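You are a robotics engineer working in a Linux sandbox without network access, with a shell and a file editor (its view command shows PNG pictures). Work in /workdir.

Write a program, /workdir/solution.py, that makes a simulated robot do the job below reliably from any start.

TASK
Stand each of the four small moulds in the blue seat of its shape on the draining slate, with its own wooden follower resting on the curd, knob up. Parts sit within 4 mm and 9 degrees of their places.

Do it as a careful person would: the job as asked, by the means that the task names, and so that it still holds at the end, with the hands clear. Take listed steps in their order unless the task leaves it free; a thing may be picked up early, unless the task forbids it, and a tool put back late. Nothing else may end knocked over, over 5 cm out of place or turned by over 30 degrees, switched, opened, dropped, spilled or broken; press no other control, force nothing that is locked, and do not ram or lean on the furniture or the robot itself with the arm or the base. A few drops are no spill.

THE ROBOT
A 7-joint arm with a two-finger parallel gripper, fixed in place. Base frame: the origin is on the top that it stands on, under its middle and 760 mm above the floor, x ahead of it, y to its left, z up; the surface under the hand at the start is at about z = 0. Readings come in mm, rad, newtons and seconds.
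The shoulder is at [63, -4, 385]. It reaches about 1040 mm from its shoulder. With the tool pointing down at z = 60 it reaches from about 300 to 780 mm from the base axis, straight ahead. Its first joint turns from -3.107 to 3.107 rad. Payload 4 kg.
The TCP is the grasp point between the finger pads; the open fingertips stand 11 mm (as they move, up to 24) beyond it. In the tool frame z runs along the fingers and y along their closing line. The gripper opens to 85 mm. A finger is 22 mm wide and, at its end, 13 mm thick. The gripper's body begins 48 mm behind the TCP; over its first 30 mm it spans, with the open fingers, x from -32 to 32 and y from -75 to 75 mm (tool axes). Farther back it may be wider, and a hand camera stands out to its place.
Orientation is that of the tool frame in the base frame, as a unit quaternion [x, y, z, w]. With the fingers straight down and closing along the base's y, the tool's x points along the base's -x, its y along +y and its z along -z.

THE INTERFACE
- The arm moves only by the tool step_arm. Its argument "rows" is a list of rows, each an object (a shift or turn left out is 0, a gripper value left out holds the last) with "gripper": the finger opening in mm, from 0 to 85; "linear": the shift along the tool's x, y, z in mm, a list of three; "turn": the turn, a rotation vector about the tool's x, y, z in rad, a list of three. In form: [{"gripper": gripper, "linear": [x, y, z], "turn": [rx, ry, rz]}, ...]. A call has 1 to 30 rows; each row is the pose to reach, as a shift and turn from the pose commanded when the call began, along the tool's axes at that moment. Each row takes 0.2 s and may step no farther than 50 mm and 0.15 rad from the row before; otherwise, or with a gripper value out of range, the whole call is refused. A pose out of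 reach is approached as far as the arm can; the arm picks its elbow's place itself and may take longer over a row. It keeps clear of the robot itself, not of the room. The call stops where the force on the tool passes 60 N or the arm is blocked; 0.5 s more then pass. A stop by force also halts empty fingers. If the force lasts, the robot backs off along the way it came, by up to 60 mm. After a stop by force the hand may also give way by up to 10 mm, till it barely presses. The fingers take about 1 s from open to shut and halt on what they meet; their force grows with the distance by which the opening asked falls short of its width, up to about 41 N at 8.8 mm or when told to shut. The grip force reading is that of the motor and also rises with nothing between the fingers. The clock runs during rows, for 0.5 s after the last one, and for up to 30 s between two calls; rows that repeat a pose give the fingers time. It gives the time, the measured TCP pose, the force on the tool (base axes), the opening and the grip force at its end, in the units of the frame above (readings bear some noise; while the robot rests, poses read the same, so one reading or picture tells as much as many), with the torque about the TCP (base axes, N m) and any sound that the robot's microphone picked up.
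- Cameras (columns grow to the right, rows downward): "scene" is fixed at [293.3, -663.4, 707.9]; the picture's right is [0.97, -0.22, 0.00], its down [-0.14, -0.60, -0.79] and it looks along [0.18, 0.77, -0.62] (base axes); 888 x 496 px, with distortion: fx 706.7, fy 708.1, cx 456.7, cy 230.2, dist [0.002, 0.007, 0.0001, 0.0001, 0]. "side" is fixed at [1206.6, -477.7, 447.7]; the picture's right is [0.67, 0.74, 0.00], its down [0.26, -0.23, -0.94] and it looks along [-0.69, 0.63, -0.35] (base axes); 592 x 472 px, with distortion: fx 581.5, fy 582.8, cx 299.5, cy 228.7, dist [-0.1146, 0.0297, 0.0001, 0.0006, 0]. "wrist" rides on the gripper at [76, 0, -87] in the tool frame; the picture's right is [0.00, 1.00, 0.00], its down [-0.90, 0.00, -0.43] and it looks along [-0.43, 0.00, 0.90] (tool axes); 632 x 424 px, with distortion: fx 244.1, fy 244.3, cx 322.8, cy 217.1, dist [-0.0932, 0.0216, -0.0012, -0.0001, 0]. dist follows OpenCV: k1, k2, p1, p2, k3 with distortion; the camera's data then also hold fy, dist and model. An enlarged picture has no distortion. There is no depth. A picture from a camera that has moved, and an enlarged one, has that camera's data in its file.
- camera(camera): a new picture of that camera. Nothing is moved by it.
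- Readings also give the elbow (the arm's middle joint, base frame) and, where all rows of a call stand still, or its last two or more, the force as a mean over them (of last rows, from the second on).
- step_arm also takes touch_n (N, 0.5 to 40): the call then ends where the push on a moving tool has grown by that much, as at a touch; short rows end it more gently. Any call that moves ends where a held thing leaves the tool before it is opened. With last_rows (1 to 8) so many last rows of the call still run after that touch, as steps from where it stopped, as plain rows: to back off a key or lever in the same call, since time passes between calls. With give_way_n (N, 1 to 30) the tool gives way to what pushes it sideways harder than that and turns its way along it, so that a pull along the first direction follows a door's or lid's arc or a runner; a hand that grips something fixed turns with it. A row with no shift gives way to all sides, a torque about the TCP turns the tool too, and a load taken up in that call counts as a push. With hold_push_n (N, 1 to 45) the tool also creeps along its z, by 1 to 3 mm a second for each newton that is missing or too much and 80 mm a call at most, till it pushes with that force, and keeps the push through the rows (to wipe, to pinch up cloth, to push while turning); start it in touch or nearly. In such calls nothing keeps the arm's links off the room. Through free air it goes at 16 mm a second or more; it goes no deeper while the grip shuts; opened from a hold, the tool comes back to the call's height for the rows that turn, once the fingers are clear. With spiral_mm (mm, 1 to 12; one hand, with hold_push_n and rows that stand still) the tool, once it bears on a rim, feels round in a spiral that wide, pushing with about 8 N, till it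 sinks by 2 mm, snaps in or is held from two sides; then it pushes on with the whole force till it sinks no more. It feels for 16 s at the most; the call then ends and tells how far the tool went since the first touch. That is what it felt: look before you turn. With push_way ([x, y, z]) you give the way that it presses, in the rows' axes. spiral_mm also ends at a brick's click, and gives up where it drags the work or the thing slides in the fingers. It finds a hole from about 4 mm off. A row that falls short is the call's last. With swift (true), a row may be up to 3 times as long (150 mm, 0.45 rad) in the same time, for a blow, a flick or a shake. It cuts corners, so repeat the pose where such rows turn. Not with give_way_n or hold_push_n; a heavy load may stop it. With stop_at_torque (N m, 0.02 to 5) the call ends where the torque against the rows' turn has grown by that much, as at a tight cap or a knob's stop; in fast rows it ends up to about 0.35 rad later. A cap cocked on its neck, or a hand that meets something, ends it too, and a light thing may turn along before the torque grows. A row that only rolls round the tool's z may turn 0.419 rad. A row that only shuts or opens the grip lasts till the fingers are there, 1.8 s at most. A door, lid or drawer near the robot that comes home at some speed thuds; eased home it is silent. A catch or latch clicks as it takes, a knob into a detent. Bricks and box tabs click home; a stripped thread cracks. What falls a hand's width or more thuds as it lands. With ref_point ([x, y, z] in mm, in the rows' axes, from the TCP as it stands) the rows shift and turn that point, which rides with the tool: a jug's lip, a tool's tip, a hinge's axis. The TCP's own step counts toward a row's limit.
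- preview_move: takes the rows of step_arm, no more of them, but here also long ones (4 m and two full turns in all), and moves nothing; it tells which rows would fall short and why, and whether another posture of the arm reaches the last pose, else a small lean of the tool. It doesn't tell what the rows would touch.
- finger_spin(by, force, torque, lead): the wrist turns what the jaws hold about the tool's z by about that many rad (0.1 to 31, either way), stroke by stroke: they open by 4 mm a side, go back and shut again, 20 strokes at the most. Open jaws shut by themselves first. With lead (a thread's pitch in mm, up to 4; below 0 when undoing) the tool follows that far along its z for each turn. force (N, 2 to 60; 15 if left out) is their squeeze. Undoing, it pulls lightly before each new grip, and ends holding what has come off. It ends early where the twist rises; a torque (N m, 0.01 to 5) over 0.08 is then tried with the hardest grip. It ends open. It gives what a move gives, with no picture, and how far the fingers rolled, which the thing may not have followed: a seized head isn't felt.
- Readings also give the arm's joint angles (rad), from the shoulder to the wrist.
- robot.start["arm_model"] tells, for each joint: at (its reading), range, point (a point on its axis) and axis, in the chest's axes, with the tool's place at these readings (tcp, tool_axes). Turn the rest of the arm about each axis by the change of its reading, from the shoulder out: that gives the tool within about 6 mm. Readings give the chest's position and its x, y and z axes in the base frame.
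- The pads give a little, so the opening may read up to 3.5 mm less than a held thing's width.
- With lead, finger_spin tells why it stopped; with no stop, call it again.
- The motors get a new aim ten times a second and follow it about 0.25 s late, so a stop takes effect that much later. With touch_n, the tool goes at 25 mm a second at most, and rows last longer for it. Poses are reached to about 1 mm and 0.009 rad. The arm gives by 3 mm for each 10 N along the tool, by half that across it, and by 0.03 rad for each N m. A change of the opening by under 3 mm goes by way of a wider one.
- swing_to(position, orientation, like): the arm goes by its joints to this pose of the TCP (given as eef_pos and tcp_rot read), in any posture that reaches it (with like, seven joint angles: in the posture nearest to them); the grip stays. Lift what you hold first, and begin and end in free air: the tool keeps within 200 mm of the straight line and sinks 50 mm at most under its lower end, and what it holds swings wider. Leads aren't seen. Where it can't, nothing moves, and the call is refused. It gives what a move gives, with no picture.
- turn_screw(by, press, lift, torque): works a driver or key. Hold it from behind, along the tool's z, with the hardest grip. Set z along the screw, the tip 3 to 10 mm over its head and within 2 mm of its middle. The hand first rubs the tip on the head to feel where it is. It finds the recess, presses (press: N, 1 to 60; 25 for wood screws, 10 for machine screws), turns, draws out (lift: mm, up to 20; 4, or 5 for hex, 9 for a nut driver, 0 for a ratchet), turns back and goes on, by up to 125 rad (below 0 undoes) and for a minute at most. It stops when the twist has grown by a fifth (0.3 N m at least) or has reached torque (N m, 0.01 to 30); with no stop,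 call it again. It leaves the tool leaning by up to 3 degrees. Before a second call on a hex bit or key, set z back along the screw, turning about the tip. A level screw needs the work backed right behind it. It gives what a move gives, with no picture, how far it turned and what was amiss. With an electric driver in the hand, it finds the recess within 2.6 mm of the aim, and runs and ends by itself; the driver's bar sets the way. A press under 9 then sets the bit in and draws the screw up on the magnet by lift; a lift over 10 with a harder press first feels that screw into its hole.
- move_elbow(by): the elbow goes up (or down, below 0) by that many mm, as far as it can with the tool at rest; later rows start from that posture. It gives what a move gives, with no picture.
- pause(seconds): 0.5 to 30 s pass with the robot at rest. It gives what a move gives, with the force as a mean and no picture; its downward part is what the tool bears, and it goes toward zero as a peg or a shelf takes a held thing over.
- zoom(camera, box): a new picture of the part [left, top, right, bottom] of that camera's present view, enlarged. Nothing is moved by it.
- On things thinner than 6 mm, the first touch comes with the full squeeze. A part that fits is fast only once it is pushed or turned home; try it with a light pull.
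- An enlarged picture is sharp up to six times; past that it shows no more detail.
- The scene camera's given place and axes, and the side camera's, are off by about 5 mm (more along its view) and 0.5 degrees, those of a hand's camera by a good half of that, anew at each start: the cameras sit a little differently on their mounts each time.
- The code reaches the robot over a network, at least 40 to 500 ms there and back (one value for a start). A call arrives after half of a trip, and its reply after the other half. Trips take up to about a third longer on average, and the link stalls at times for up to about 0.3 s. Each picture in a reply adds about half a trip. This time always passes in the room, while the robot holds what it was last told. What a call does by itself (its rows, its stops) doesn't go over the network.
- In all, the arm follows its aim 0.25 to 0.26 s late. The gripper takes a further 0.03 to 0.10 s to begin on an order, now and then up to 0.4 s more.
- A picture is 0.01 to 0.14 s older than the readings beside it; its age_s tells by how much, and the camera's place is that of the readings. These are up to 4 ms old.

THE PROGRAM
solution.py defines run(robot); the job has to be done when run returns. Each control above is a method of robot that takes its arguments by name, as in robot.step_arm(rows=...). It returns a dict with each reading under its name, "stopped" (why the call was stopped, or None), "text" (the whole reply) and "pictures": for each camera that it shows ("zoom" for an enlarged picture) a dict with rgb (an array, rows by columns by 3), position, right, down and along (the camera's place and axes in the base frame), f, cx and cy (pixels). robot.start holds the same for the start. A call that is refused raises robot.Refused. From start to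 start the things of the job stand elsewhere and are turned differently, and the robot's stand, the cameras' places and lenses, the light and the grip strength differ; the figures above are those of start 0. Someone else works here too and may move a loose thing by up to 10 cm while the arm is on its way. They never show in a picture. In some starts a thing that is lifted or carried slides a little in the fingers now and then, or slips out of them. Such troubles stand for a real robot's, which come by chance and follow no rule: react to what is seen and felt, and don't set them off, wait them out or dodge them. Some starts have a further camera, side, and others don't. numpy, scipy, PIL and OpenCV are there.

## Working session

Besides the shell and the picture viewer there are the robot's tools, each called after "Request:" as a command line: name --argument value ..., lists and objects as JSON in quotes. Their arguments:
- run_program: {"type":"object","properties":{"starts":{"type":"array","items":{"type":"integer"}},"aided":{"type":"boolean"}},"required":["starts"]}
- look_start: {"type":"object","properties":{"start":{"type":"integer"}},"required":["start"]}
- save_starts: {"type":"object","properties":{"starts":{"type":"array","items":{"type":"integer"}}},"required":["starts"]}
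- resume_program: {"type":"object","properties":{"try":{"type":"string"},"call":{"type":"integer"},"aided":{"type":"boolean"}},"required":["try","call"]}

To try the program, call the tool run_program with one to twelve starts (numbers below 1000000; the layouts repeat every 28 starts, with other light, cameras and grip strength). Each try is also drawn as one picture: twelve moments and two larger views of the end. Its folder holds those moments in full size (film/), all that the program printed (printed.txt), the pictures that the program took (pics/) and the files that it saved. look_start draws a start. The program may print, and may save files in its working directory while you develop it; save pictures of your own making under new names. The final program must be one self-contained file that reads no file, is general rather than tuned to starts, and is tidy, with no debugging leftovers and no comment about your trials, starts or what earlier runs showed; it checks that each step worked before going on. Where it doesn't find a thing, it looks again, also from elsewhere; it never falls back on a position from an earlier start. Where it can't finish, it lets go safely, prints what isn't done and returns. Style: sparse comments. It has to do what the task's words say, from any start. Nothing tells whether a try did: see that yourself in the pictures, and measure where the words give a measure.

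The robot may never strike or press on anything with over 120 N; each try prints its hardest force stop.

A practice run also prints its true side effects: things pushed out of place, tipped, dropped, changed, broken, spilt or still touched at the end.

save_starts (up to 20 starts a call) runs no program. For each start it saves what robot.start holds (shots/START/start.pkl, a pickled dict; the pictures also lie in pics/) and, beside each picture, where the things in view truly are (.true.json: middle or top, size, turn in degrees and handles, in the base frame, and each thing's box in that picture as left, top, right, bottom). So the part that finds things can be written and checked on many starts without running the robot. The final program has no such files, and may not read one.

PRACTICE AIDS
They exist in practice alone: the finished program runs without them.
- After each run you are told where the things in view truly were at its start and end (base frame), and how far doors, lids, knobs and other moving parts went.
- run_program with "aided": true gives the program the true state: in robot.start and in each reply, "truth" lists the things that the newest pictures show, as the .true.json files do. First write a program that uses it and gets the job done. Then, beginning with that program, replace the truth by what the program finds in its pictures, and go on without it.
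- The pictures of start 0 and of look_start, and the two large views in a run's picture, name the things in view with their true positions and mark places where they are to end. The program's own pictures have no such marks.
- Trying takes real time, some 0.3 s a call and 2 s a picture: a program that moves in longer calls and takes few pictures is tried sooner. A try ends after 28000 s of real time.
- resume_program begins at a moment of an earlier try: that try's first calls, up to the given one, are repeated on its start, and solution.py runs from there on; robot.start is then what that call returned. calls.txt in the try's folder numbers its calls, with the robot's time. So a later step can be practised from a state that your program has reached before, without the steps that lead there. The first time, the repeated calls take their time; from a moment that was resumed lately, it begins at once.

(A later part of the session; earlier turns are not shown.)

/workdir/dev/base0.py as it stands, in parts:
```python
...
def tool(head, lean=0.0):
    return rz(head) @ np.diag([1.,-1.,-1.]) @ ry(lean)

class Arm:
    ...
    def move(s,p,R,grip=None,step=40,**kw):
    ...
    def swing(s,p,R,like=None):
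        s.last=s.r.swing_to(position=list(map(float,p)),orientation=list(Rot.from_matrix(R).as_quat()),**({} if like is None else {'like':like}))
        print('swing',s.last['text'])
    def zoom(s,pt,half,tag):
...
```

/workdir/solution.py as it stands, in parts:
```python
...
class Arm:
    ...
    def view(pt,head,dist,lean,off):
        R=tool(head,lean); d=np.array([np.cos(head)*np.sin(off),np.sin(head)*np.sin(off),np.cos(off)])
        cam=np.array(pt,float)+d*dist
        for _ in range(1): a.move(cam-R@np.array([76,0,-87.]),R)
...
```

View /workdir/dev/a.jpg

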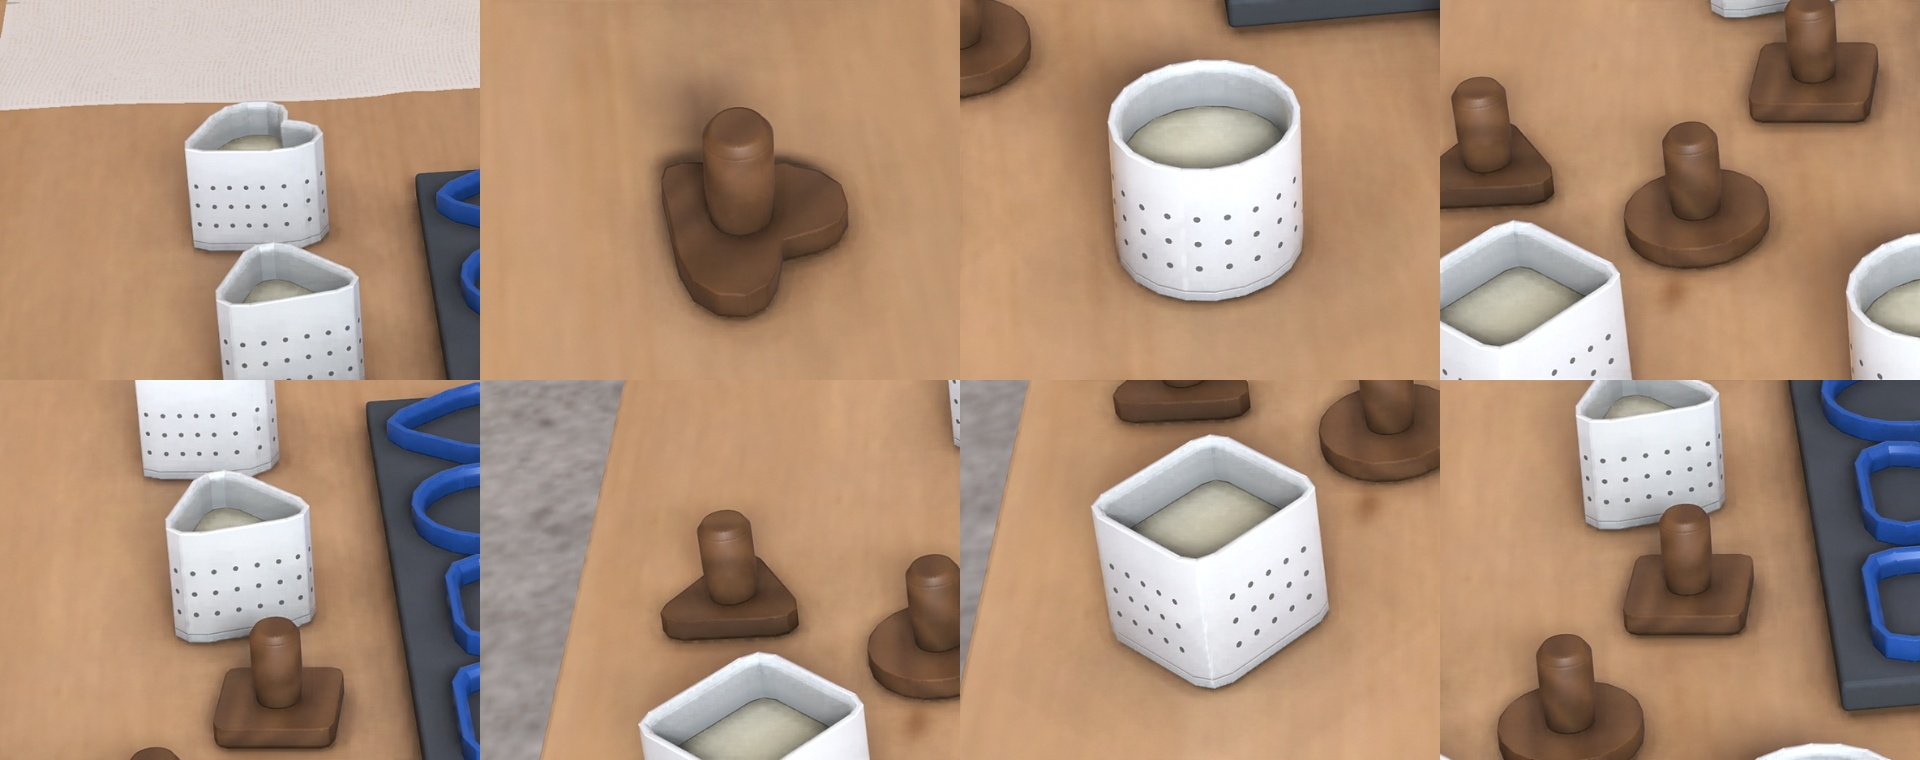

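View /workdir/dev/b.jpg

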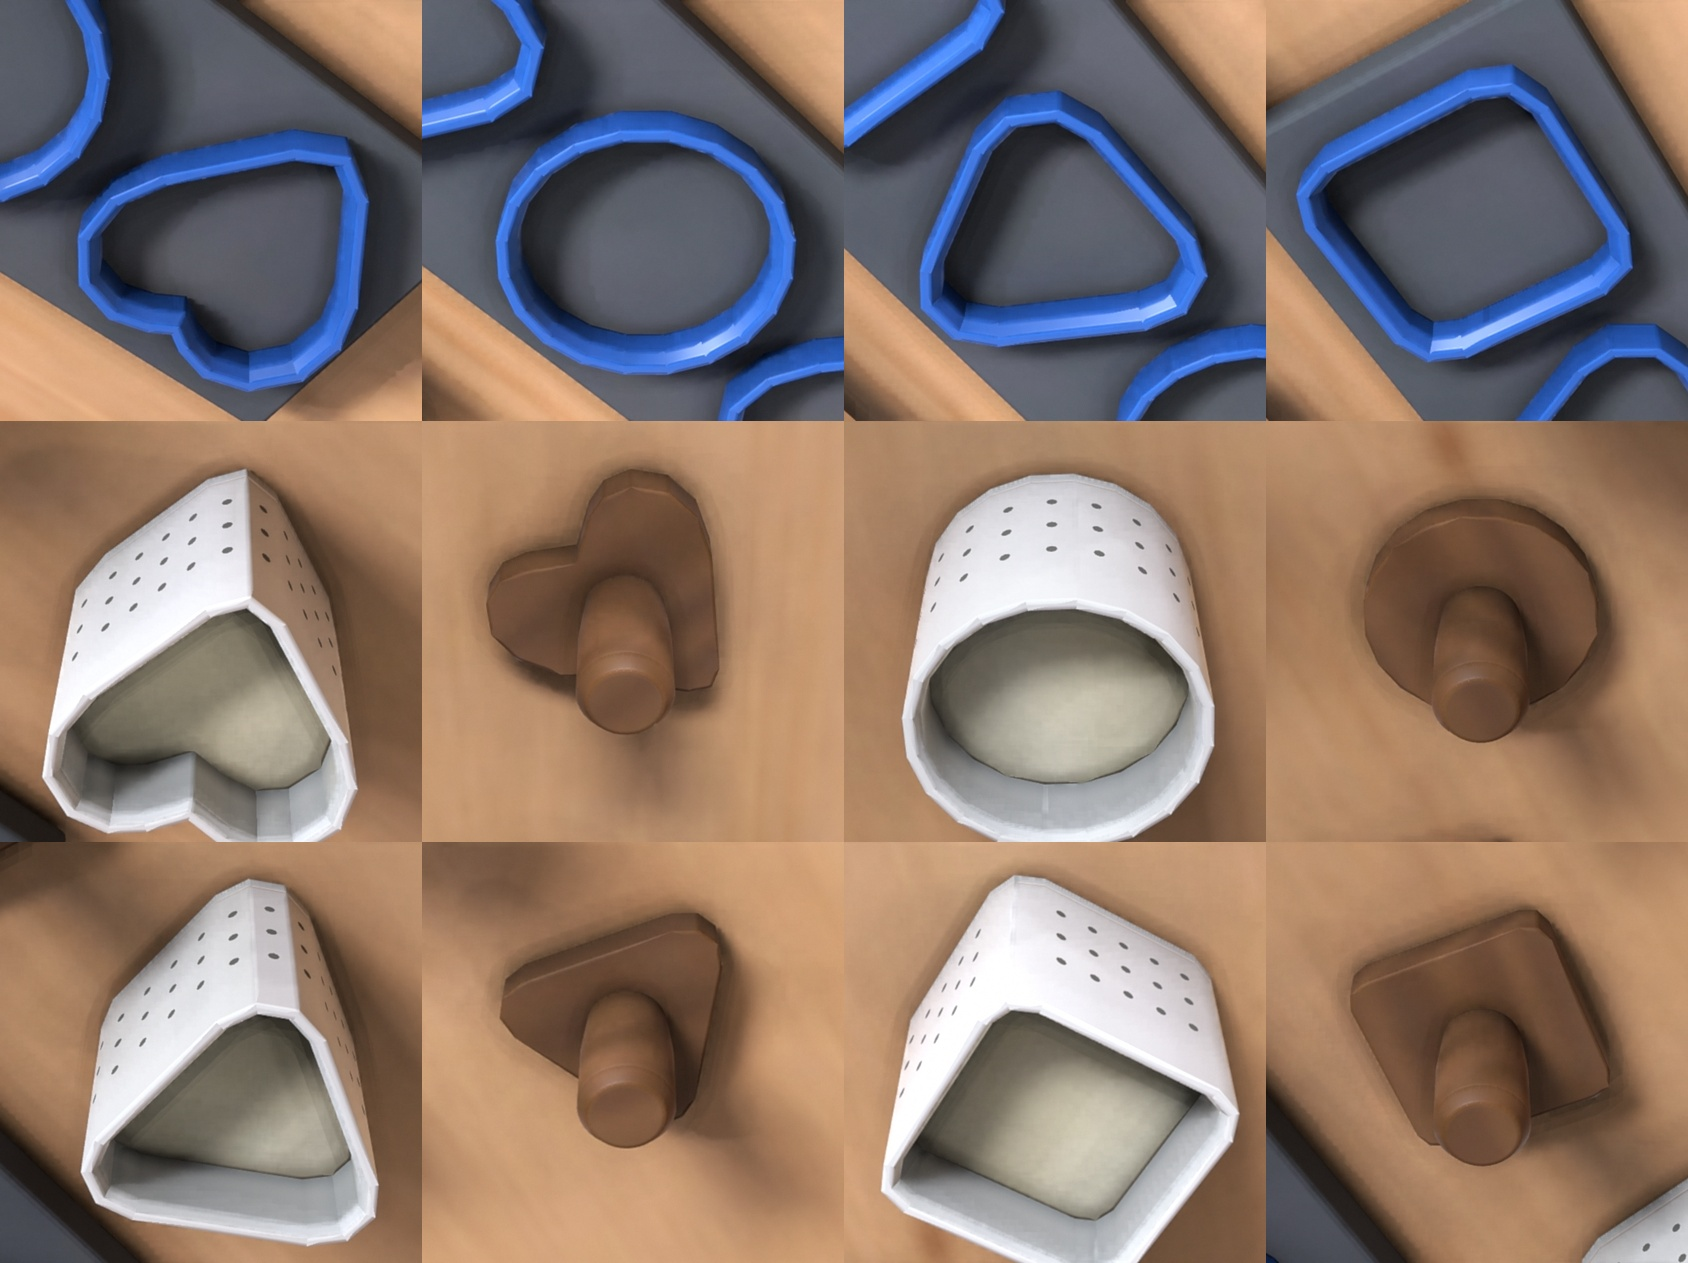

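```bash
cd /workdir; cat > dev/rect.py <<'E'
import pickle, cv2, numpy as np
def rz(a): c,s=np.cos(a),np.sin(a); return np.array([[c,-s,0],[s,c,0],[0,0,1]])
def rect(pic,c,yaw,z,half=36,k=6.5):
    n=int(2*half*k); g=(np.arange(n)-n/2+.5)/k
    X,Y=np.meshgrid(g,-g); P=np.stack([X,Y,0*X],-1)@rz(yaw).T+[c[0],c[1],z]-pic['position']
    d=P@pic['along']; u=pic['cx']+pic['f']*(P@pic['right'])/d; v=pic['cy']+pic['f']*(P@pic['down'])/d
    im=cv2.remap(pic['rgb'][...,::-1].copy(),u.astype('f4'),v.astype('f4'),cv2.INTER_CUBIC)
    ov=im.copy()
    for m in range(-30,31,10):
        q=int(n/2+m*k); cv2.line(ov,(q,0),(q,n),(0,255,0),1); cv2.line(ov,(0,q),(n,q),(0,255,0),1)
    return cv2.addWeighted(im,.75,ov,.25,0)
L=pickle.load(open('/workdir/runs/005_start27/log.pkl','rb'))
T={}
for l in L[8:]:
    for t in l['truth']: T[t['name']]=t
out={}
for l in L[8:20]:
    n=l['tag']
    if n.startswith('seat'):
        t=T['draining slate']; yaw=np.radians(t['yaw']); c=np.array(t['centre'])+rz(yaw)@[int(n[4:]),0,0]; z=22
    else:
        t=T[n]; yaw=np.radians(t['yaw']); c=t['centre']; z=48 if 'mould' in n else 9
    out[n]=rect(l['zoom'],c,yaw,z)
rows=[np.hstack([out[k] for k in ('seat-112','seat-38','seat38','seat112')])]+[np.hstack([out[s+' '+k] for s in ('heart','round','triangle','square')]) for k in ('mould','follower')]
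cv2.imwrite('/workdir/dev/a.jpg',np.vstack(rows))
E
python3 dev/rect.py
```

```text
(no output)
```

View /workdir/dev/a.jpg

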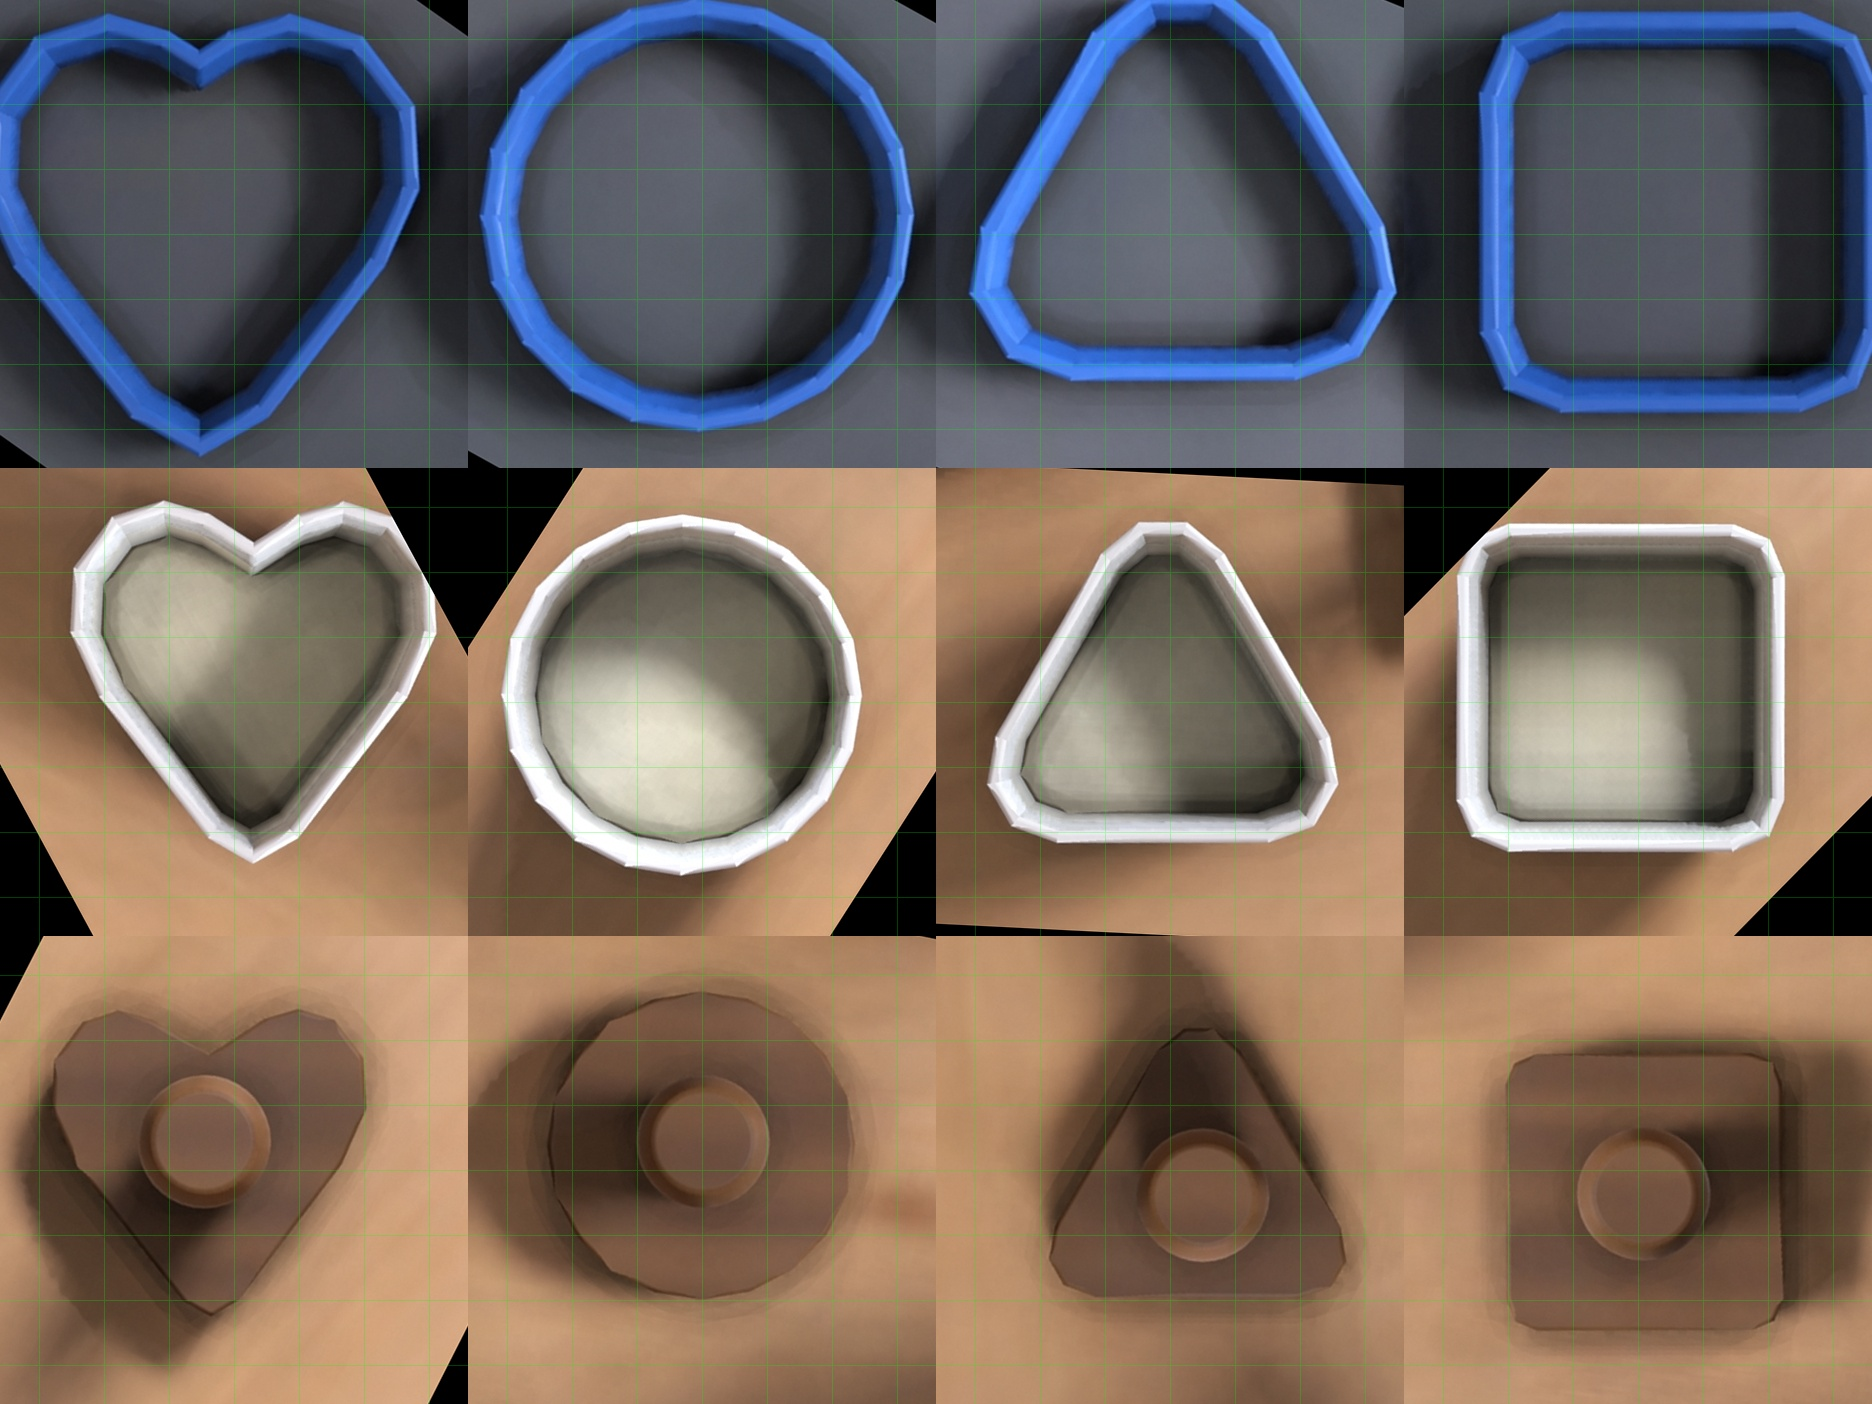

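```bash
cd /workdir; cat > dev/eng.py <<'E'
import cv2
import numpy as np
from scipy.spatial.transform import Rotation

UP = np.array([0.0, 0.0, 1.0])

def turn(vector):
    return Rotation.from_rotvec(vector).as_matrix()

def unit(v):
    return v / np.maximum(np.linalg.norm(v, axis=-1, keepdims=True), 1e-12)

def pose(rotation, position):
    m = np.eye(4)
    m[:3, :3], m[:3, 3] = rotation, position
    return m

def upright(x, y, z, yaw):
    return pose(turn(yaw * UP), (x, y, z))

def apply(m, points):
    return points @ m[:3, :3].T + m[:3, 3]

def repeated(corner, times):
    z = np.array([complex(*p) for p in corner])
    z = np.concatenate([z * np.exp(2j * np.pi * k / times) for k in range(times)])
    return np.c_[z.real, z.imag]

def ring(polygon, grow, z):
    along = unit(np.roll(polygon, -1, 0) - polygon)
    out = np.c_[along[:, 1], -along[:, 0]]
    before = np.roll(out, 1, 0)
    mitre = (out + before) / (1 + (out * before).sum(1))[:, None]
    return np.c_[polygon + grow * mitre, np.full(len(polygon), z)]

class Solid:
    def __init__(self, *lofts, spacing=1.5):
        edges, triangles, vertices = [], [], []
        for rings, closing in lofts:
            rings = np.array(rings)
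            count, n = rings.shape[:2]
            index = len(vertices) + np.arange(count * n).reshape(count, n)
            vertices += list(rings.reshape(-1, 3))
            ahead = np.roll(index, -1, 1)
            normals = unit(np.cross(np.roll(rings, -1, 1)[:-1] - rings[:-1], rings[1:] - rings[:-1]))
            faces = [np.tile(-UP, (n, 1)), *normals, np.tile(UP if closing == 'cap' else -UP, (n, 1))]
            for k in range(count):
                edges += zip(index[k], ahead[k], faces[k + 1], faces[k])
            for k in range(count - 1):
                edges += zip(index[k], index[k + 1], np.roll(normals[k], 1, 0), normals[k])
                triangles += zip(index[k], ahead[k], ahead[k + 1])
                triangles += zip(index[k], ahead[k + 1], index[k + 1])
            if closing != 'open':
                vertices += [rings[0].mean(0), rings[-1].mean(0)]
                triangles += zip(ahead[0], index[0], [len(vertices) - 2] * n)
                triangles += zip(index[-1], ahead[-1], [len(vertices) - 1] * n)
        self.vertices = v = np.array(vertices)
        self.triangles = v[np.array(triangles)]
        a, b, left, right = map(np.array, zip(*edges))
        length = np.linalg.norm(v[b] - v[a], axis=1)
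        counts = np.maximum(1, np.round(length / spacing)).astype(int)
        edge = np.repeat(np.arange(len(a)), counts)
        part = np.concatenate([(np.arange(c) + 0.5) / c for c in counts])[:, None]
        self.ia, self.ib, self.part = a[edge], b[edge], part
        self.points = v[a][edge] * (1 - part) + v[b][edge] * part
        self.tangents = unit(v[b] - v[a])[edge]
        self.left, self.right, self.lengths = left[edge], right[edge], (length / counts)[edge]

    def contour(self, where, eye, screens=None):
        local = (eye - where[:3, 3]) @ where[:3, :3]
        sight = local - self.points
        front = (sight * self.left).sum(1) > 0
        keep = np.flatnonzero(front != ((sight * self.right).sum(1) > 0))
        points = apply(where, self.points[keep])
        tangents = self.tangents[keep] @ where[:3, :3].T * np.where(front[keep], 1, -1)[:, None]
        across = np.cross(tangents, unit(eye - points))
        weights = self.lengths[keep] * np.linalg.norm(across, axis=1)
        across = unit(across)
        triangles = apply(where, self.triangles)
        if screens is not None:
            triangles = np.concatenate([triangles, screens])
        corners = triangles - eye
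        corners = corners[np.linalg.det(corners) < -1e-3]
        share = ((points + 0.05 * across - eye) @ np.hstack(np.linalg.inv(corners))).reshape(len(points), -1, 3)
        hit = share.min(2) > 0
        seen = ~(hit & (share.sum(2) > 1.003)).any(1)
        self.keep = keep[seen]
        self.outer = ~hit.any(1)[seen]
        return points[seen], across[seen], weights[seen]

class View:
    def __init__(self, picture, mount=None):
        self.image = np.log(picture['rgb'].astype(np.float32) + 20)
        self.eye = np.array(picture['position'], float)
        self.axes = np.array([picture['right'], picture['down'], picture['along']], float).T
        if mount is not None:
            self.eye = self.eye + self.axes @ mount[:3]
            self.axes = self.axes @ turn(mount[3:])
        self.focal = np.array([picture['f'], picture.get('fy', picture['f'])])
        self.centre = np.array([picture['cx'], picture['cy']])
        self.dist = np.array(picture.get('dist', np.zeros(5)), float)

    def project(self, points):
        local = (points - self.eye) @ self.axes
        depth = np.maximum(local[..., 2], 1e-3)
        x, y = np.clip(local[..., 0] / depth, -3, 3), np.clip(local[..., 1] / depth, -3, 3)
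        k1, k2, p1, p2, k3 = self.dist
        r = x * x + y * y
        gain = 1 + r * (k1 + r * (k2 + r * k3))
        bent = [x * gain + 2 * p1 * x * y + p2 * (r + 2 * x * x), y * gain + p1 * (r + 2 * y * y) + 2 * p2 * x * y]
        return np.stack(bent, -1) * self.focal + self.centre

    def shows(self, points, margin=1):
        pixel = self.project(points)
        return ((pixel > margin) & (pixel < np.array(self.image.shape[1::-1]) - 1 - margin)).all(-1)

    def sample(self, points):
        pixel = self.project(points).astype(np.float32)
        return cv2.remap(self.image, pixel[..., 0], pixel[..., 1], cv2.INTER_LINEAR, borderMode=cv2.BORDER_REPLICATE)

def edge_offsets(view, points, across, reach):
    step = 0.15
    s = np.arange(-reach - 1.8, reach + 1.8 + step / 2, step)
    along = unit(np.cross(across, points - view.eye))
    lines = points[:, None] + s[:, None] * across[:, None]
    profile = sum(view.sample(lines + k * along[:, None]) for k in (-0.5, 0, 0.5)) / 3
    blur = lambda sigma: cv2.GaussianBlur(profile, (0, 1), sigma / step, sigmaY=0.01)
    slope = np.gradient(blur(0.2) - 0.7 * blur(1.0), step, axis=1)
    strength = np.linalg.norm(slope, axis=2)
    peak = (strength >= np.roll(strength, 1, 1)) & (strength > np.roll(strength, -1, 1)) & (np.abs(s) <= reach)
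    best = np.argmax(peak * strength * np.exp(-0.5 * (s / (0.7 * reach)) ** 2), 1)
    best = np.clip(best, 1, len(s) - 2)
    rows = np.arange(len(points))
    a, b, c = (strength[rows, best + k] for k in (-1, 0, 1))
    offsets = s[best] + step * np.clip(0.5 * (a - c) / np.minimum(a - 2 * b + c, -1e-9), -1, 1)
    return offsets, b * peak[rows, best] * view.shows(points, 4)
E
cat > dev/modelfit.py <<'E'
import sys; sys.path.insert(0,'/workdir/dev')
from eng import *
import pickle, json
P0=dict(h0=18.3,h1x=7.0,h1y=22.8,h2x=13.9,h2y=24.8,h3x=22.0,h3y=22.3,h4x=27.8,h4y=14.5,h5x=28.4,h5y=4.5,h6x=23.7,h6y=-5.6,h7x=7.0,h7y=-26.8,h8=-31.4,
 t1x=3.9,t1y=29.3,t2x=9.7,t2y=24.5,sq=25.5,sa=17.6,sd=23.2,rr=28.0,
 fo=-4.0,ft=9.0,mi=-2.5,mz=46.0,curd=33.0,so=5.5,si=1.6,sz=22.6,sc=20.0,sl=12.0,k0=7.5,k1=8.8,k2=8.6,k3=6.5,kz=35.0,
 u0=-117.,u1=-39.,u2=39.,u3=117.,v0=2.,v1=0.,v2=0.,v3=0.)
SH=['heart','round','triangle','square']
def polys(p):
    half=[(0,p['h8'])]+[(p['h%dx'%i],p['h%dy'%i]) for i in range(7,0,-1)]
    heart=np.array(half+[(0,p['h0'])]+[(-x,y) for x,y in half[:0:-1]])
    return dict(heart=heart,round=repeated([(p['rr'],0)],20),
      triangle=repeated([(p['t2x'],p['t2y']),(p['t1x'],p['t1y']),(-p['t1x'],p['t1y']),(-p['t2x'],p['t2y'])],3),
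      square=repeated([(p['sq'],p['sa']),(p['sd'],p['sd']),(p['sa'],p['sq'])],4))
def solids(p):
    o={}; Q=polys(p); circ=repeated([(1,0)],24)
    seats=[]
    for i,s in enumerate(SH):
        q=Q[s]
        o[s+' mould']=Solid(([ring(q,0,0),ring(q,0,47.7),ring(q,-.8,48),ring(q,p['mi'],p['mz']),ring(q,p['mi'],p['curd'])],'dish'))
        o[s+' follower']=Solid(([ring(q,p['fo'],0.3),ring(q,p['fo'],p['ft'])],'cap'),([ring(circ*r,0,z) for r,z in ((p['k0'],p['ft']),(p['k1'],22),(p['k2'],p['kz']),(p['k3'],39))],'cap'))
        sh=[p['u%d'%i],p['v%d'%i],0]
        seats.append(([ring(q,g,z)+sh for g,z in ((p['so'],p['sl']),(p['so'],p['sz']),(p['so']-1.2,23),(p['si'],p['sc']),(p['si'],p['sl']))],'open'))
    o['draining slate']=Solid(*seats)
    return o
def load(run,first):
    L=pickle.load(open(f'/workdir/runs/{run}/log.pkl','rb'))[first:]
    T={}
    for l in L:
        for t in l['truth']: T[t['name']]=t
    return L,T
if __name__=='__main__':
    sets=[load('005_start27',8),load('004_start4',1)]
    p=dict(P0); keys=list(p)
    names=[s+' '+k for s in SH for k in('mould','follower')]+['draining slate']
    S=solids(p)
    X=[]
    for L,T in sets:
        x={}
        for n in names:
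            t=T[n]; yaw=np.radians(t['yaw']); v=S[n].vertices; mid=(v.min(0)+v.max(0))/2*(n!='draining slate')
            c=np.array(t['centre'])-turn(yaw*UP)@mid
            x[n]=np.array([c[0],c[1],yaw])
        X.append(x)
    X0=[{n:v.copy() for n,v in x.items()} for x in X]
    M=[np.zeros(6),np.zeros(6)]
    for it,reach in enumerate([5,5,4,3,2,1.5,1.2,1,1,1,.8,.8,.8]):
        S=solids(p); shape=it>=4
        dV={k:{n:(s.vertices-S[n].vertices)/0.01 for n,s in solids({**p,k:p[k]+0.01}).items()} for k in keys} if shape else None
        N=len(keys)+2*(6+3*len(names)); A=[];B=[];W=[];rep=[]
        for si,(L,T) in enumerate(sets):
            o=len(keys)+si*(6+3*len(names))
            for l in L:
                n='draining slate' if l['tag'].startswith('seat') else l['tag'].replace(' oblique','')
                v=View(l['zoom'],M[si]); x=X[si][n]; wh=upright(x[0],x[1],0,x[2]); s=S[n]
                pts,ac,w=s.contour(wh,v.eye); off,st=edge_offsets(v,pts,ac,reach)
                J=np.zeros((len(pts),N)); j=o+6+3*names.index(n)
                J[:,j:j+2]=ac[:,:2]; J[:,j+2]=np.cross(pts-wh[:3,3],ac)[:,2]
                J[:,o:o+3]=-ac@v.axes; J[:,o+3:o+6]=-np.cross(pts-v.eye,ac)@v.axes
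                if shape:
                    for ki,k in enumerate(keys):
                        d=dV[k][n]; kk=s.keep; d=d[s.ia[kk]]*(1-s.part[kk])+d[s.ib[kk]]*s.part[kk]
                        J[:,ki]=(d@wh[:3,:3].T*ac).sum(1)
                ww=w*st/(st+0.1)/(1+(off/(0.3*reach))**2)
                A.append(J);B.append(off);W.append(ww); rep.append((si,n,np.sqrt((ww*off**2).sum()/ww.sum()),np.median(st[st>0])))
        A=np.vstack(A);B=np.concatenate(B);W=np.concatenate(W)
        H=A.T@(A*W[:,None])+np.eye(N)*1.0; g=A.T@(W*B)
        for k in ('u1','v1'): H[keys.index(k),keys.index(k)]+=1e6
        d=np.linalg.solve(H,g)
        for ki,k in enumerate(keys): p[k]+=d[ki]
        for si in range(2):
            o=len(keys)+si*(6+3*len(names)); M[si]+=d[o:o+6]
            for ni,n in enumerate(names): X[si][n]+=d[o+6+3*ni:o+9+3*ni]
        print(it,'rms %.3f'%np.sqrt((W*B**2).sum()/W.sum()),np.round(M[0][:3],2),np.round(np.degrees(M[0][3:]),2),np.round(M[1][:3],2),np.round(np.degrees(M[1][3:]),2))
    print({k:round(float(v),2) for k,v in p.items()})
    for si in range(2):
        print([ (n,np.round((X[si][n]-X0[si][n])*[1,1,57.3],1).tolist()) for n in names])
    print([(n[:8],round(float(r),2),round(float(s),2)) for si,n,r,s in rep])
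    pickle.dump((p,M,X),open('/workdir/dev/model.pkl','wb'))
    ims=[]
    L,T=sets[0]; S=solids(p)
    for l in L[12:24]:
        n='draining slate' if l['tag'].startswith('seat') else l['tag']
        v=View(l['zoom'],M[0]); x=X[0][n]; pts,ac,w=S[n].contour(upright(x[0],x[1],0,x[2]),v.eye)
        im=l['zoom']['rgb'][...,::-1].copy()
        for q in v.project(pts): cv2.circle(im,(int(q[0]*8),int(q[1]*8)),9,(0,255,0),-1,cv2.LINE_AA,3)
        ims.append(im[:,105:527])
    cv2.imwrite('/workdir/dev/b.jpg',np.vstack([np.hstack(ims[i:i+4]) for i in range(0,12,4)]))
E
time python3 dev/modelfit.py
```

```text
0 rms 1.533 [ 1.72 -0.01 -0.6 ] [ 0.43 -0.4   0.16] [-2.13  1.13 -1.9 ] [0.36 0.6  0.05]
1 rms 1.093 [ 2.19 -1.55 -1.14] [ 0.3  -0.51  0.16] [-3.22  2.64 -3.27] [0.62 0.9  0.1 ]
2 rms 0.727 [ 2.32 -2.42 -1.74] [ 0.19 -0.57  0.02] [-3.62  3.52 -3.81] [0.74 0.99 0.15]
3 rms 0.544 [ 2.17 -2.57 -2.08] [ 0.19 -0.54 -0.01] [-3.56  3.89 -4.06] [0.78 0.96 0.15]
4 rms 0.417 [ 1.63 -2.92 -1.78] [ 0.11 -0.41  0.07] [-2.47  2.25 -3.96] [0.35 0.55 0.09]
5 rms 0.273 [ 1.41 -3.02 -1.66] [ 0.09 -0.36  0.07] [-1.54  1.18 -4.02] [0.1  0.22 0.02]
6 rms 0.204 [ 1.24 -3.15 -1.49] [ 0.06 -0.32  0.09] [-1.12  0.69 -3.93] [-0.01  0.07 -0.04]
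7 rms 0.153 [ 1.14 -3.23 -1.42] [ 0.04 -0.29  0.1 ] [-0.91  0.48 -3.88] [-0.05  0.   -0.07]
8 rms 0.144 [ 1.09 -3.26 -1.44] [ 0.03 -0.27  0.1 ] [-0.82  0.39 -3.89] [-0.05 -0.02 -0.08]
9 rms 0.143 [ 1.07 -3.27 -1.46] [ 0.02 -0.27  0.1 ] [-0.78  0.34 -3.9 ] [-0.05 -0.03 -0.09]
10 rms 0.131 [ 1.06 -3.27 -1.48] [ 0.02 -0.27  0.1 ] [-0.75  0.32 -3.91] [-0.04 -0.04 -0.09]
11 rms 0.130 [ 1.06 -3.27 -1.48] [ 0.02 -0.27  0.1 ] [-0.74  0.3  -3.92] [-0.03 -0.04 -0.09]
12 rms 0.129 [ 1.06 -3.27 -1.49] [ 0.02 -0.27  0.1 ] [-0.72  0.28 -3.92] [-0.03 -0.04 -0.09]
{'h0': 19.05, 'h1x': 7.12, 'h1y': 23.61, 'h2x': 14.02, 'h2y': 25.55, 'h3x': 21.92, 'h3y': 23.03, 'h4x': 27.92, 'h4y': 15.1, 'h5x': 28.41, 'h5y': 5.05, 'h6x': 23.86, 'h6y': -4.93, 'h7x': 6.92, 'h7y': -26.84, 'h8': -30.69, 't1x': 3.75, 't1y': 29.23, 't2x': 9.48, 't2y': 24.41, 'sq': 25.42, 'sa': 17.45, 'sd': 23.09, 'rr': 27.92, 'fo': -4.12, 'ft': 8.69, 'mi': -2.89, 'mz': 45.73, 'curd': 32.55, 'so': 5.58, 'si': 1.13, 'sz': 22.45, 'sc': 19.79, 'sl': 13.33, 'k0': 8.08, 'k1': 9.07, 'k2': 9.04, 'k3': 6.6, 'kz': 35.01, 'u0': -118.02, 'u1': -39.0, 'u2': 39.99, 'u3': 118.99, 'v0': -0.1, 'v1': 0.0, 'v2': -0.07, 'v3': -0.05}
[('heart mould', [-0.0, -0.7, -0.3]), ('heart follower', [0.9, -0.7, 0.6]), ('round mould', [0.8, -0.8, -0.7]), ('round follower', [0.2, -1.1, 0.4]), ('triangle mould', [0.8, -1.0, 0.0]), ('triangle follower', [0.0, -1.5, -0.1]), ('square mould', [0.3, -0.5, -0.4]), ('square follower', [0.4, -1.4, 0.4]), ('draining slate', [0.9, -1.2, 0.0])]
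[('heart mould', [-0.8, -0.9, -0.1]), ('heart follower', [-1.1, -1.3, 0.1]), ('round mould', [-1.0, -0.8, 0.2]), ('round follower', [-1.2, -0.6, -0.6]), ('triangle mould', [-1.0, -0.5, 0.2]), ('triangle follower', [-0.6, -1.5, -0.3]), ('square mould', [-1.1, -1.1, 0.1]), ('square follower', [-1.1, -1.3, 0.9]), ('draining slate', [-0.7, -0.6, -0.0])]
[('draining', 0.07, 0.95), ('draining', 0.11, 0.88), ('draining', 0.1, 0.86), ('draining', 0.1, 0.86), ('heart mo', 0.19, 1.41), ('heart fo', 0.14, 0.74), ('round mo', 0.16, 1.29), ('round fo', 0.17, 0.65), ('triangle', 0.15, 1.36), ('triangle', 0.17, 0.67), ('square m', 0.12, 1.29), ('square f', 0.2, 0.59), ('draining', 0.15, 0.8), ('draining', 0.11, 0.86), ('draining', 0.09, 0.77), ('draining', 0.17, 0.72), ('heart mo', 0.13, 1.2), ('heart fo', 0.14, 0.63), ('round mo', 0.14, 1.27), ('round fo', 0.14, 0.59), ('triangle', 0.13, 1.13), ('triangle', 0.16, 0.75), ('square m', 0.14, 1.18), ('square f', 0.12, 0.52), ('draining', 0.16, 0.86), ('draining', 0.09, 0.79), ('draining', 0.09, 0.81), ('draining', 0.15, 0.75), ('heart mo', 0.13, 0.97), ('heart fo', 0.12, 0.82), ('round mo', 0.13, 0.81), ('round fo', 0.13, 0.89), ('triangle', 0.27, 0.87), ('triangle', 0.12, 0.73), ('square m', 0.17, 0.68), ('square f', 0.23, 0.59), ('draining', 0.09, 0.94), ('draining', 0.1, 0.8), ('draining', 0.11, 0.79), ('draining', 0.15, 0.79), ('heart mo', 0.1, 0.94), ('heart mo', 0.12, 1.01), ('heart fo', 0.12, 0.87), ('heart fo', 0.13, 0.84), ('round mo', 0.12, 0.89), ('round mo', 0.12, 0.86), ('round fo', 0.17, 0.8), ('round fo', 0.15, 0.87), ('triangle', 0.11, 1.25), ('triangle', 0.11, 1.2), ('triangle', 0.14, 0.98), ('triangle', 0.15, 0.93), ('square m', 0.12, 1.02), ('square m', 0.14, 0.94), ('square f', 0.15, 0.67), ('square f', 0.15, 0.64)]
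real	0m52.912s
user	1m6.509s
sys	0m1.270s
```

View /workdir/dev/b.jpg

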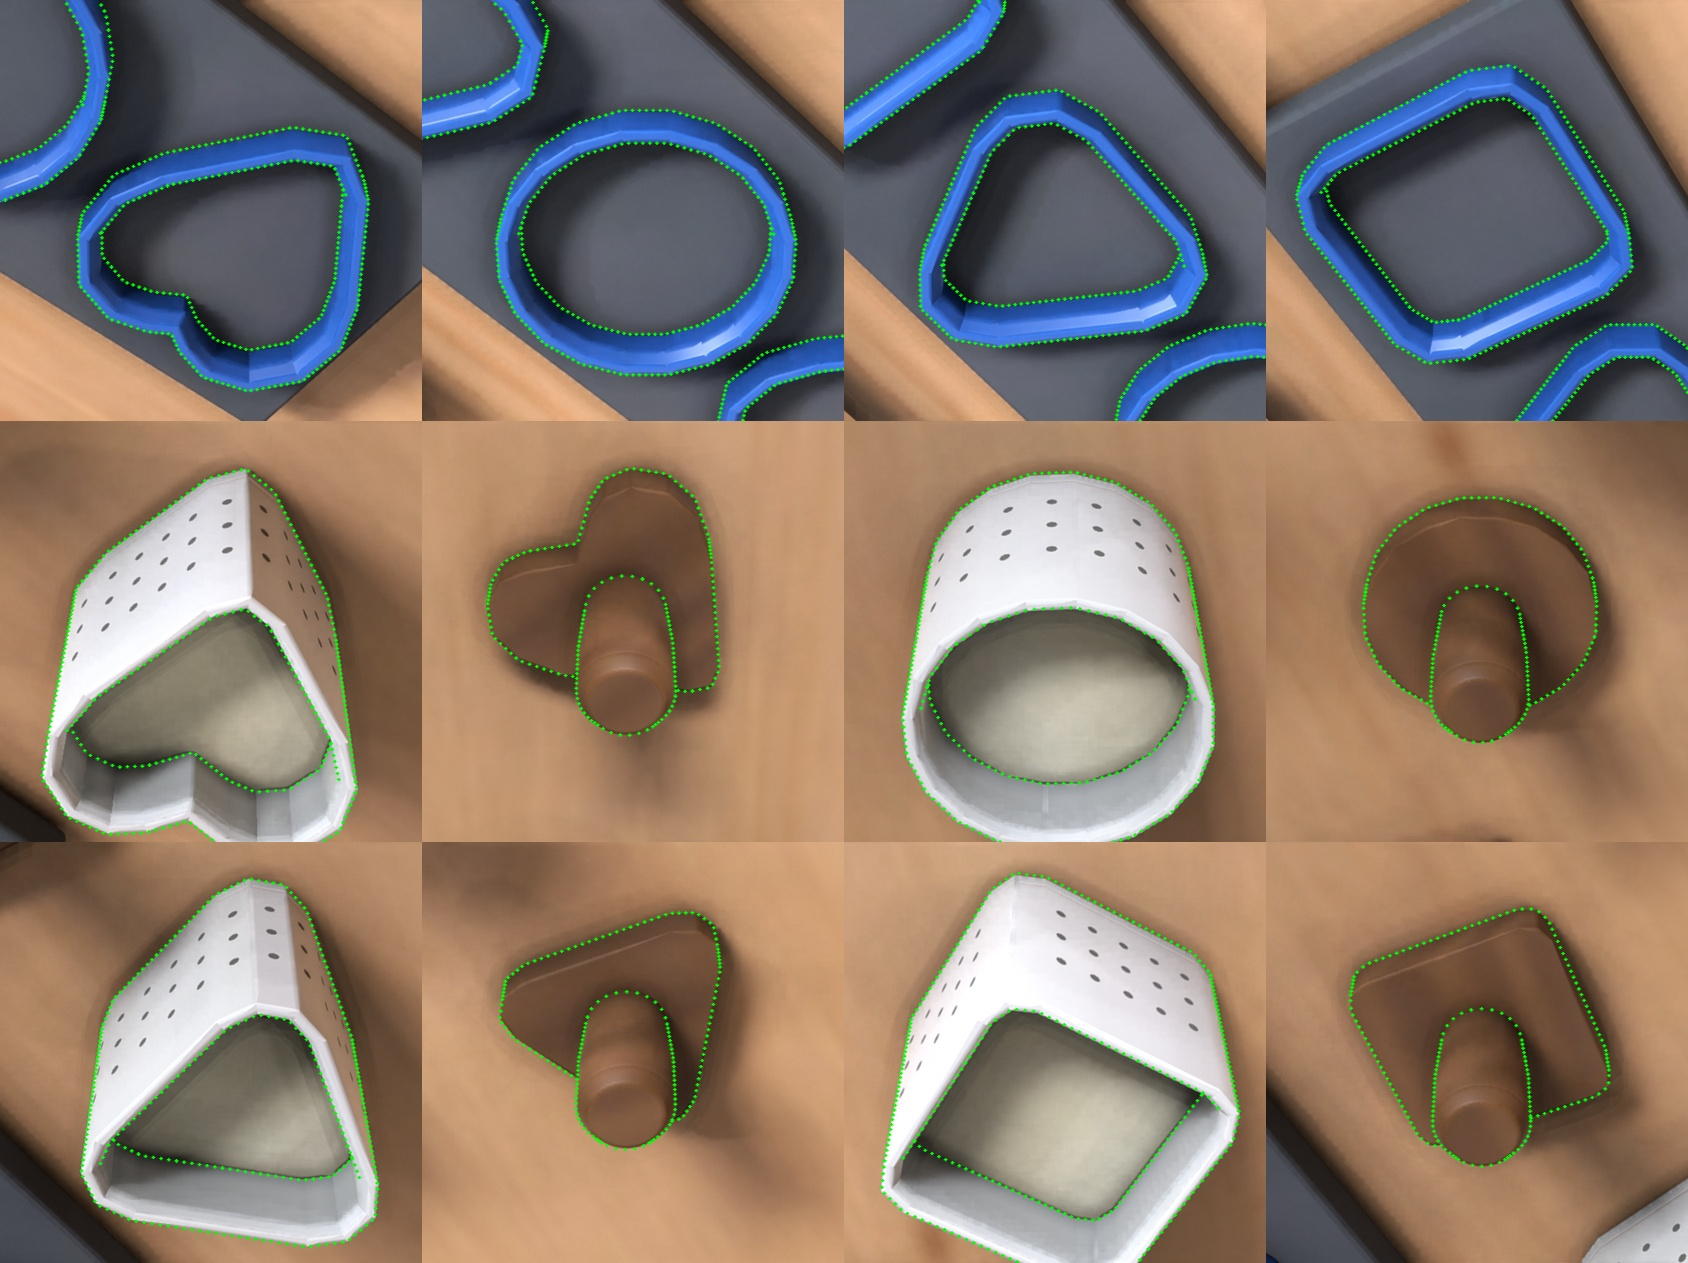

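```bash
cd /workdir; cat dev/base0.py | sed "s/            print('move'.*/            print('move',np.round(p),'err',np.round(s.p-p,1),s.last['stopped'],s.last['force'],s.last['grip_width'],s.last['finger_force'],s.last['t'])/; s/^        print('zoom'.*//" > solution.py; cat >> solution.py <<'E'
def fixed_zoom(a,cam,pt,tag,w=55):
    pic=a.r.start['pictures'][cam]
    v=np.array(pt)-pic['position']; x=v@pic['right']/(v@pic['along']); y=v@pic['down']/(v@pic['along'])
    r2=x*x+y*y; k=1+pic['dist'][0]*r2+pic['dist'][1]*r2*r2
    u,t=pic['cx']+pic['f']*x*k,pic['cy']+pic['f']*y*k
    try:
        z=a.r.zoom(camera=cam,box=[int(u-w),int(t-w*.7),int(u+w),int(t+w*.7)])
    except a.r.Refused as e:
        print('refused',e); return
    a.log.append(dict(tag=tag+' '+cam,zoom=z['pictures']['zoom'],p=a.p,R=a.R,w=a.last['grip_width']))
def run(robot):
    a=Arm(robot)
    T={t['name']:t for t in robot.start['truth']}
    a.swing([550,0,200],tool(0,0.0),like=[0,0.5,0,1.5,0,1.1,0])
    for n,head,lean,z,op in (('round mould',0,0,42,75),('square mould',-34,0.35,40,72),('heart mould',6,0,42,80),('triangle mould',68-60,0,42,80),('square follower',0,0,42,40),('round follower',7,0.45,40,40)):
        c=np.array(T[n]['centre']); R=tool(np.radians(head),lean); p=np.array([c[0],c[1],z])
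        print('---',n)
        a.move(p+[0,0,90],R,op); a.move(p+[0,0,50],R,op); a.zoom(c,45,n+' above'); a.move(p,R,op,touch_n=8)
        fixed_zoom(a,'side',p+[0,0,20],n,90)
        a.last=robot.step_arm(rows=[{'gripper':0}]); print(a.last['text'] if n=='round mould' else (a.last['grip_width'],a.last['finger_force'],a.last['force'],a.last['t']))
        a.move(p+[0,0,40],R); a.zoom(c+[0,0,40],45,n+' held'); a.log[-1]['w']=a.last['grip_width']
        fixed_zoom(a,'side',p+[0,0,50],n,90)
        a.move(p+[0,0,-10],R,touch_n=4); 
        if n=='round mould': print(a.last['text'])
        a.last=robot.step_arm(rows=[{'gripper':op}]); a.move(p+[0,0,90],R)
    pickle.dump(a.log,open('log.pkl','wb'))
E
```

```text
(no output)
```

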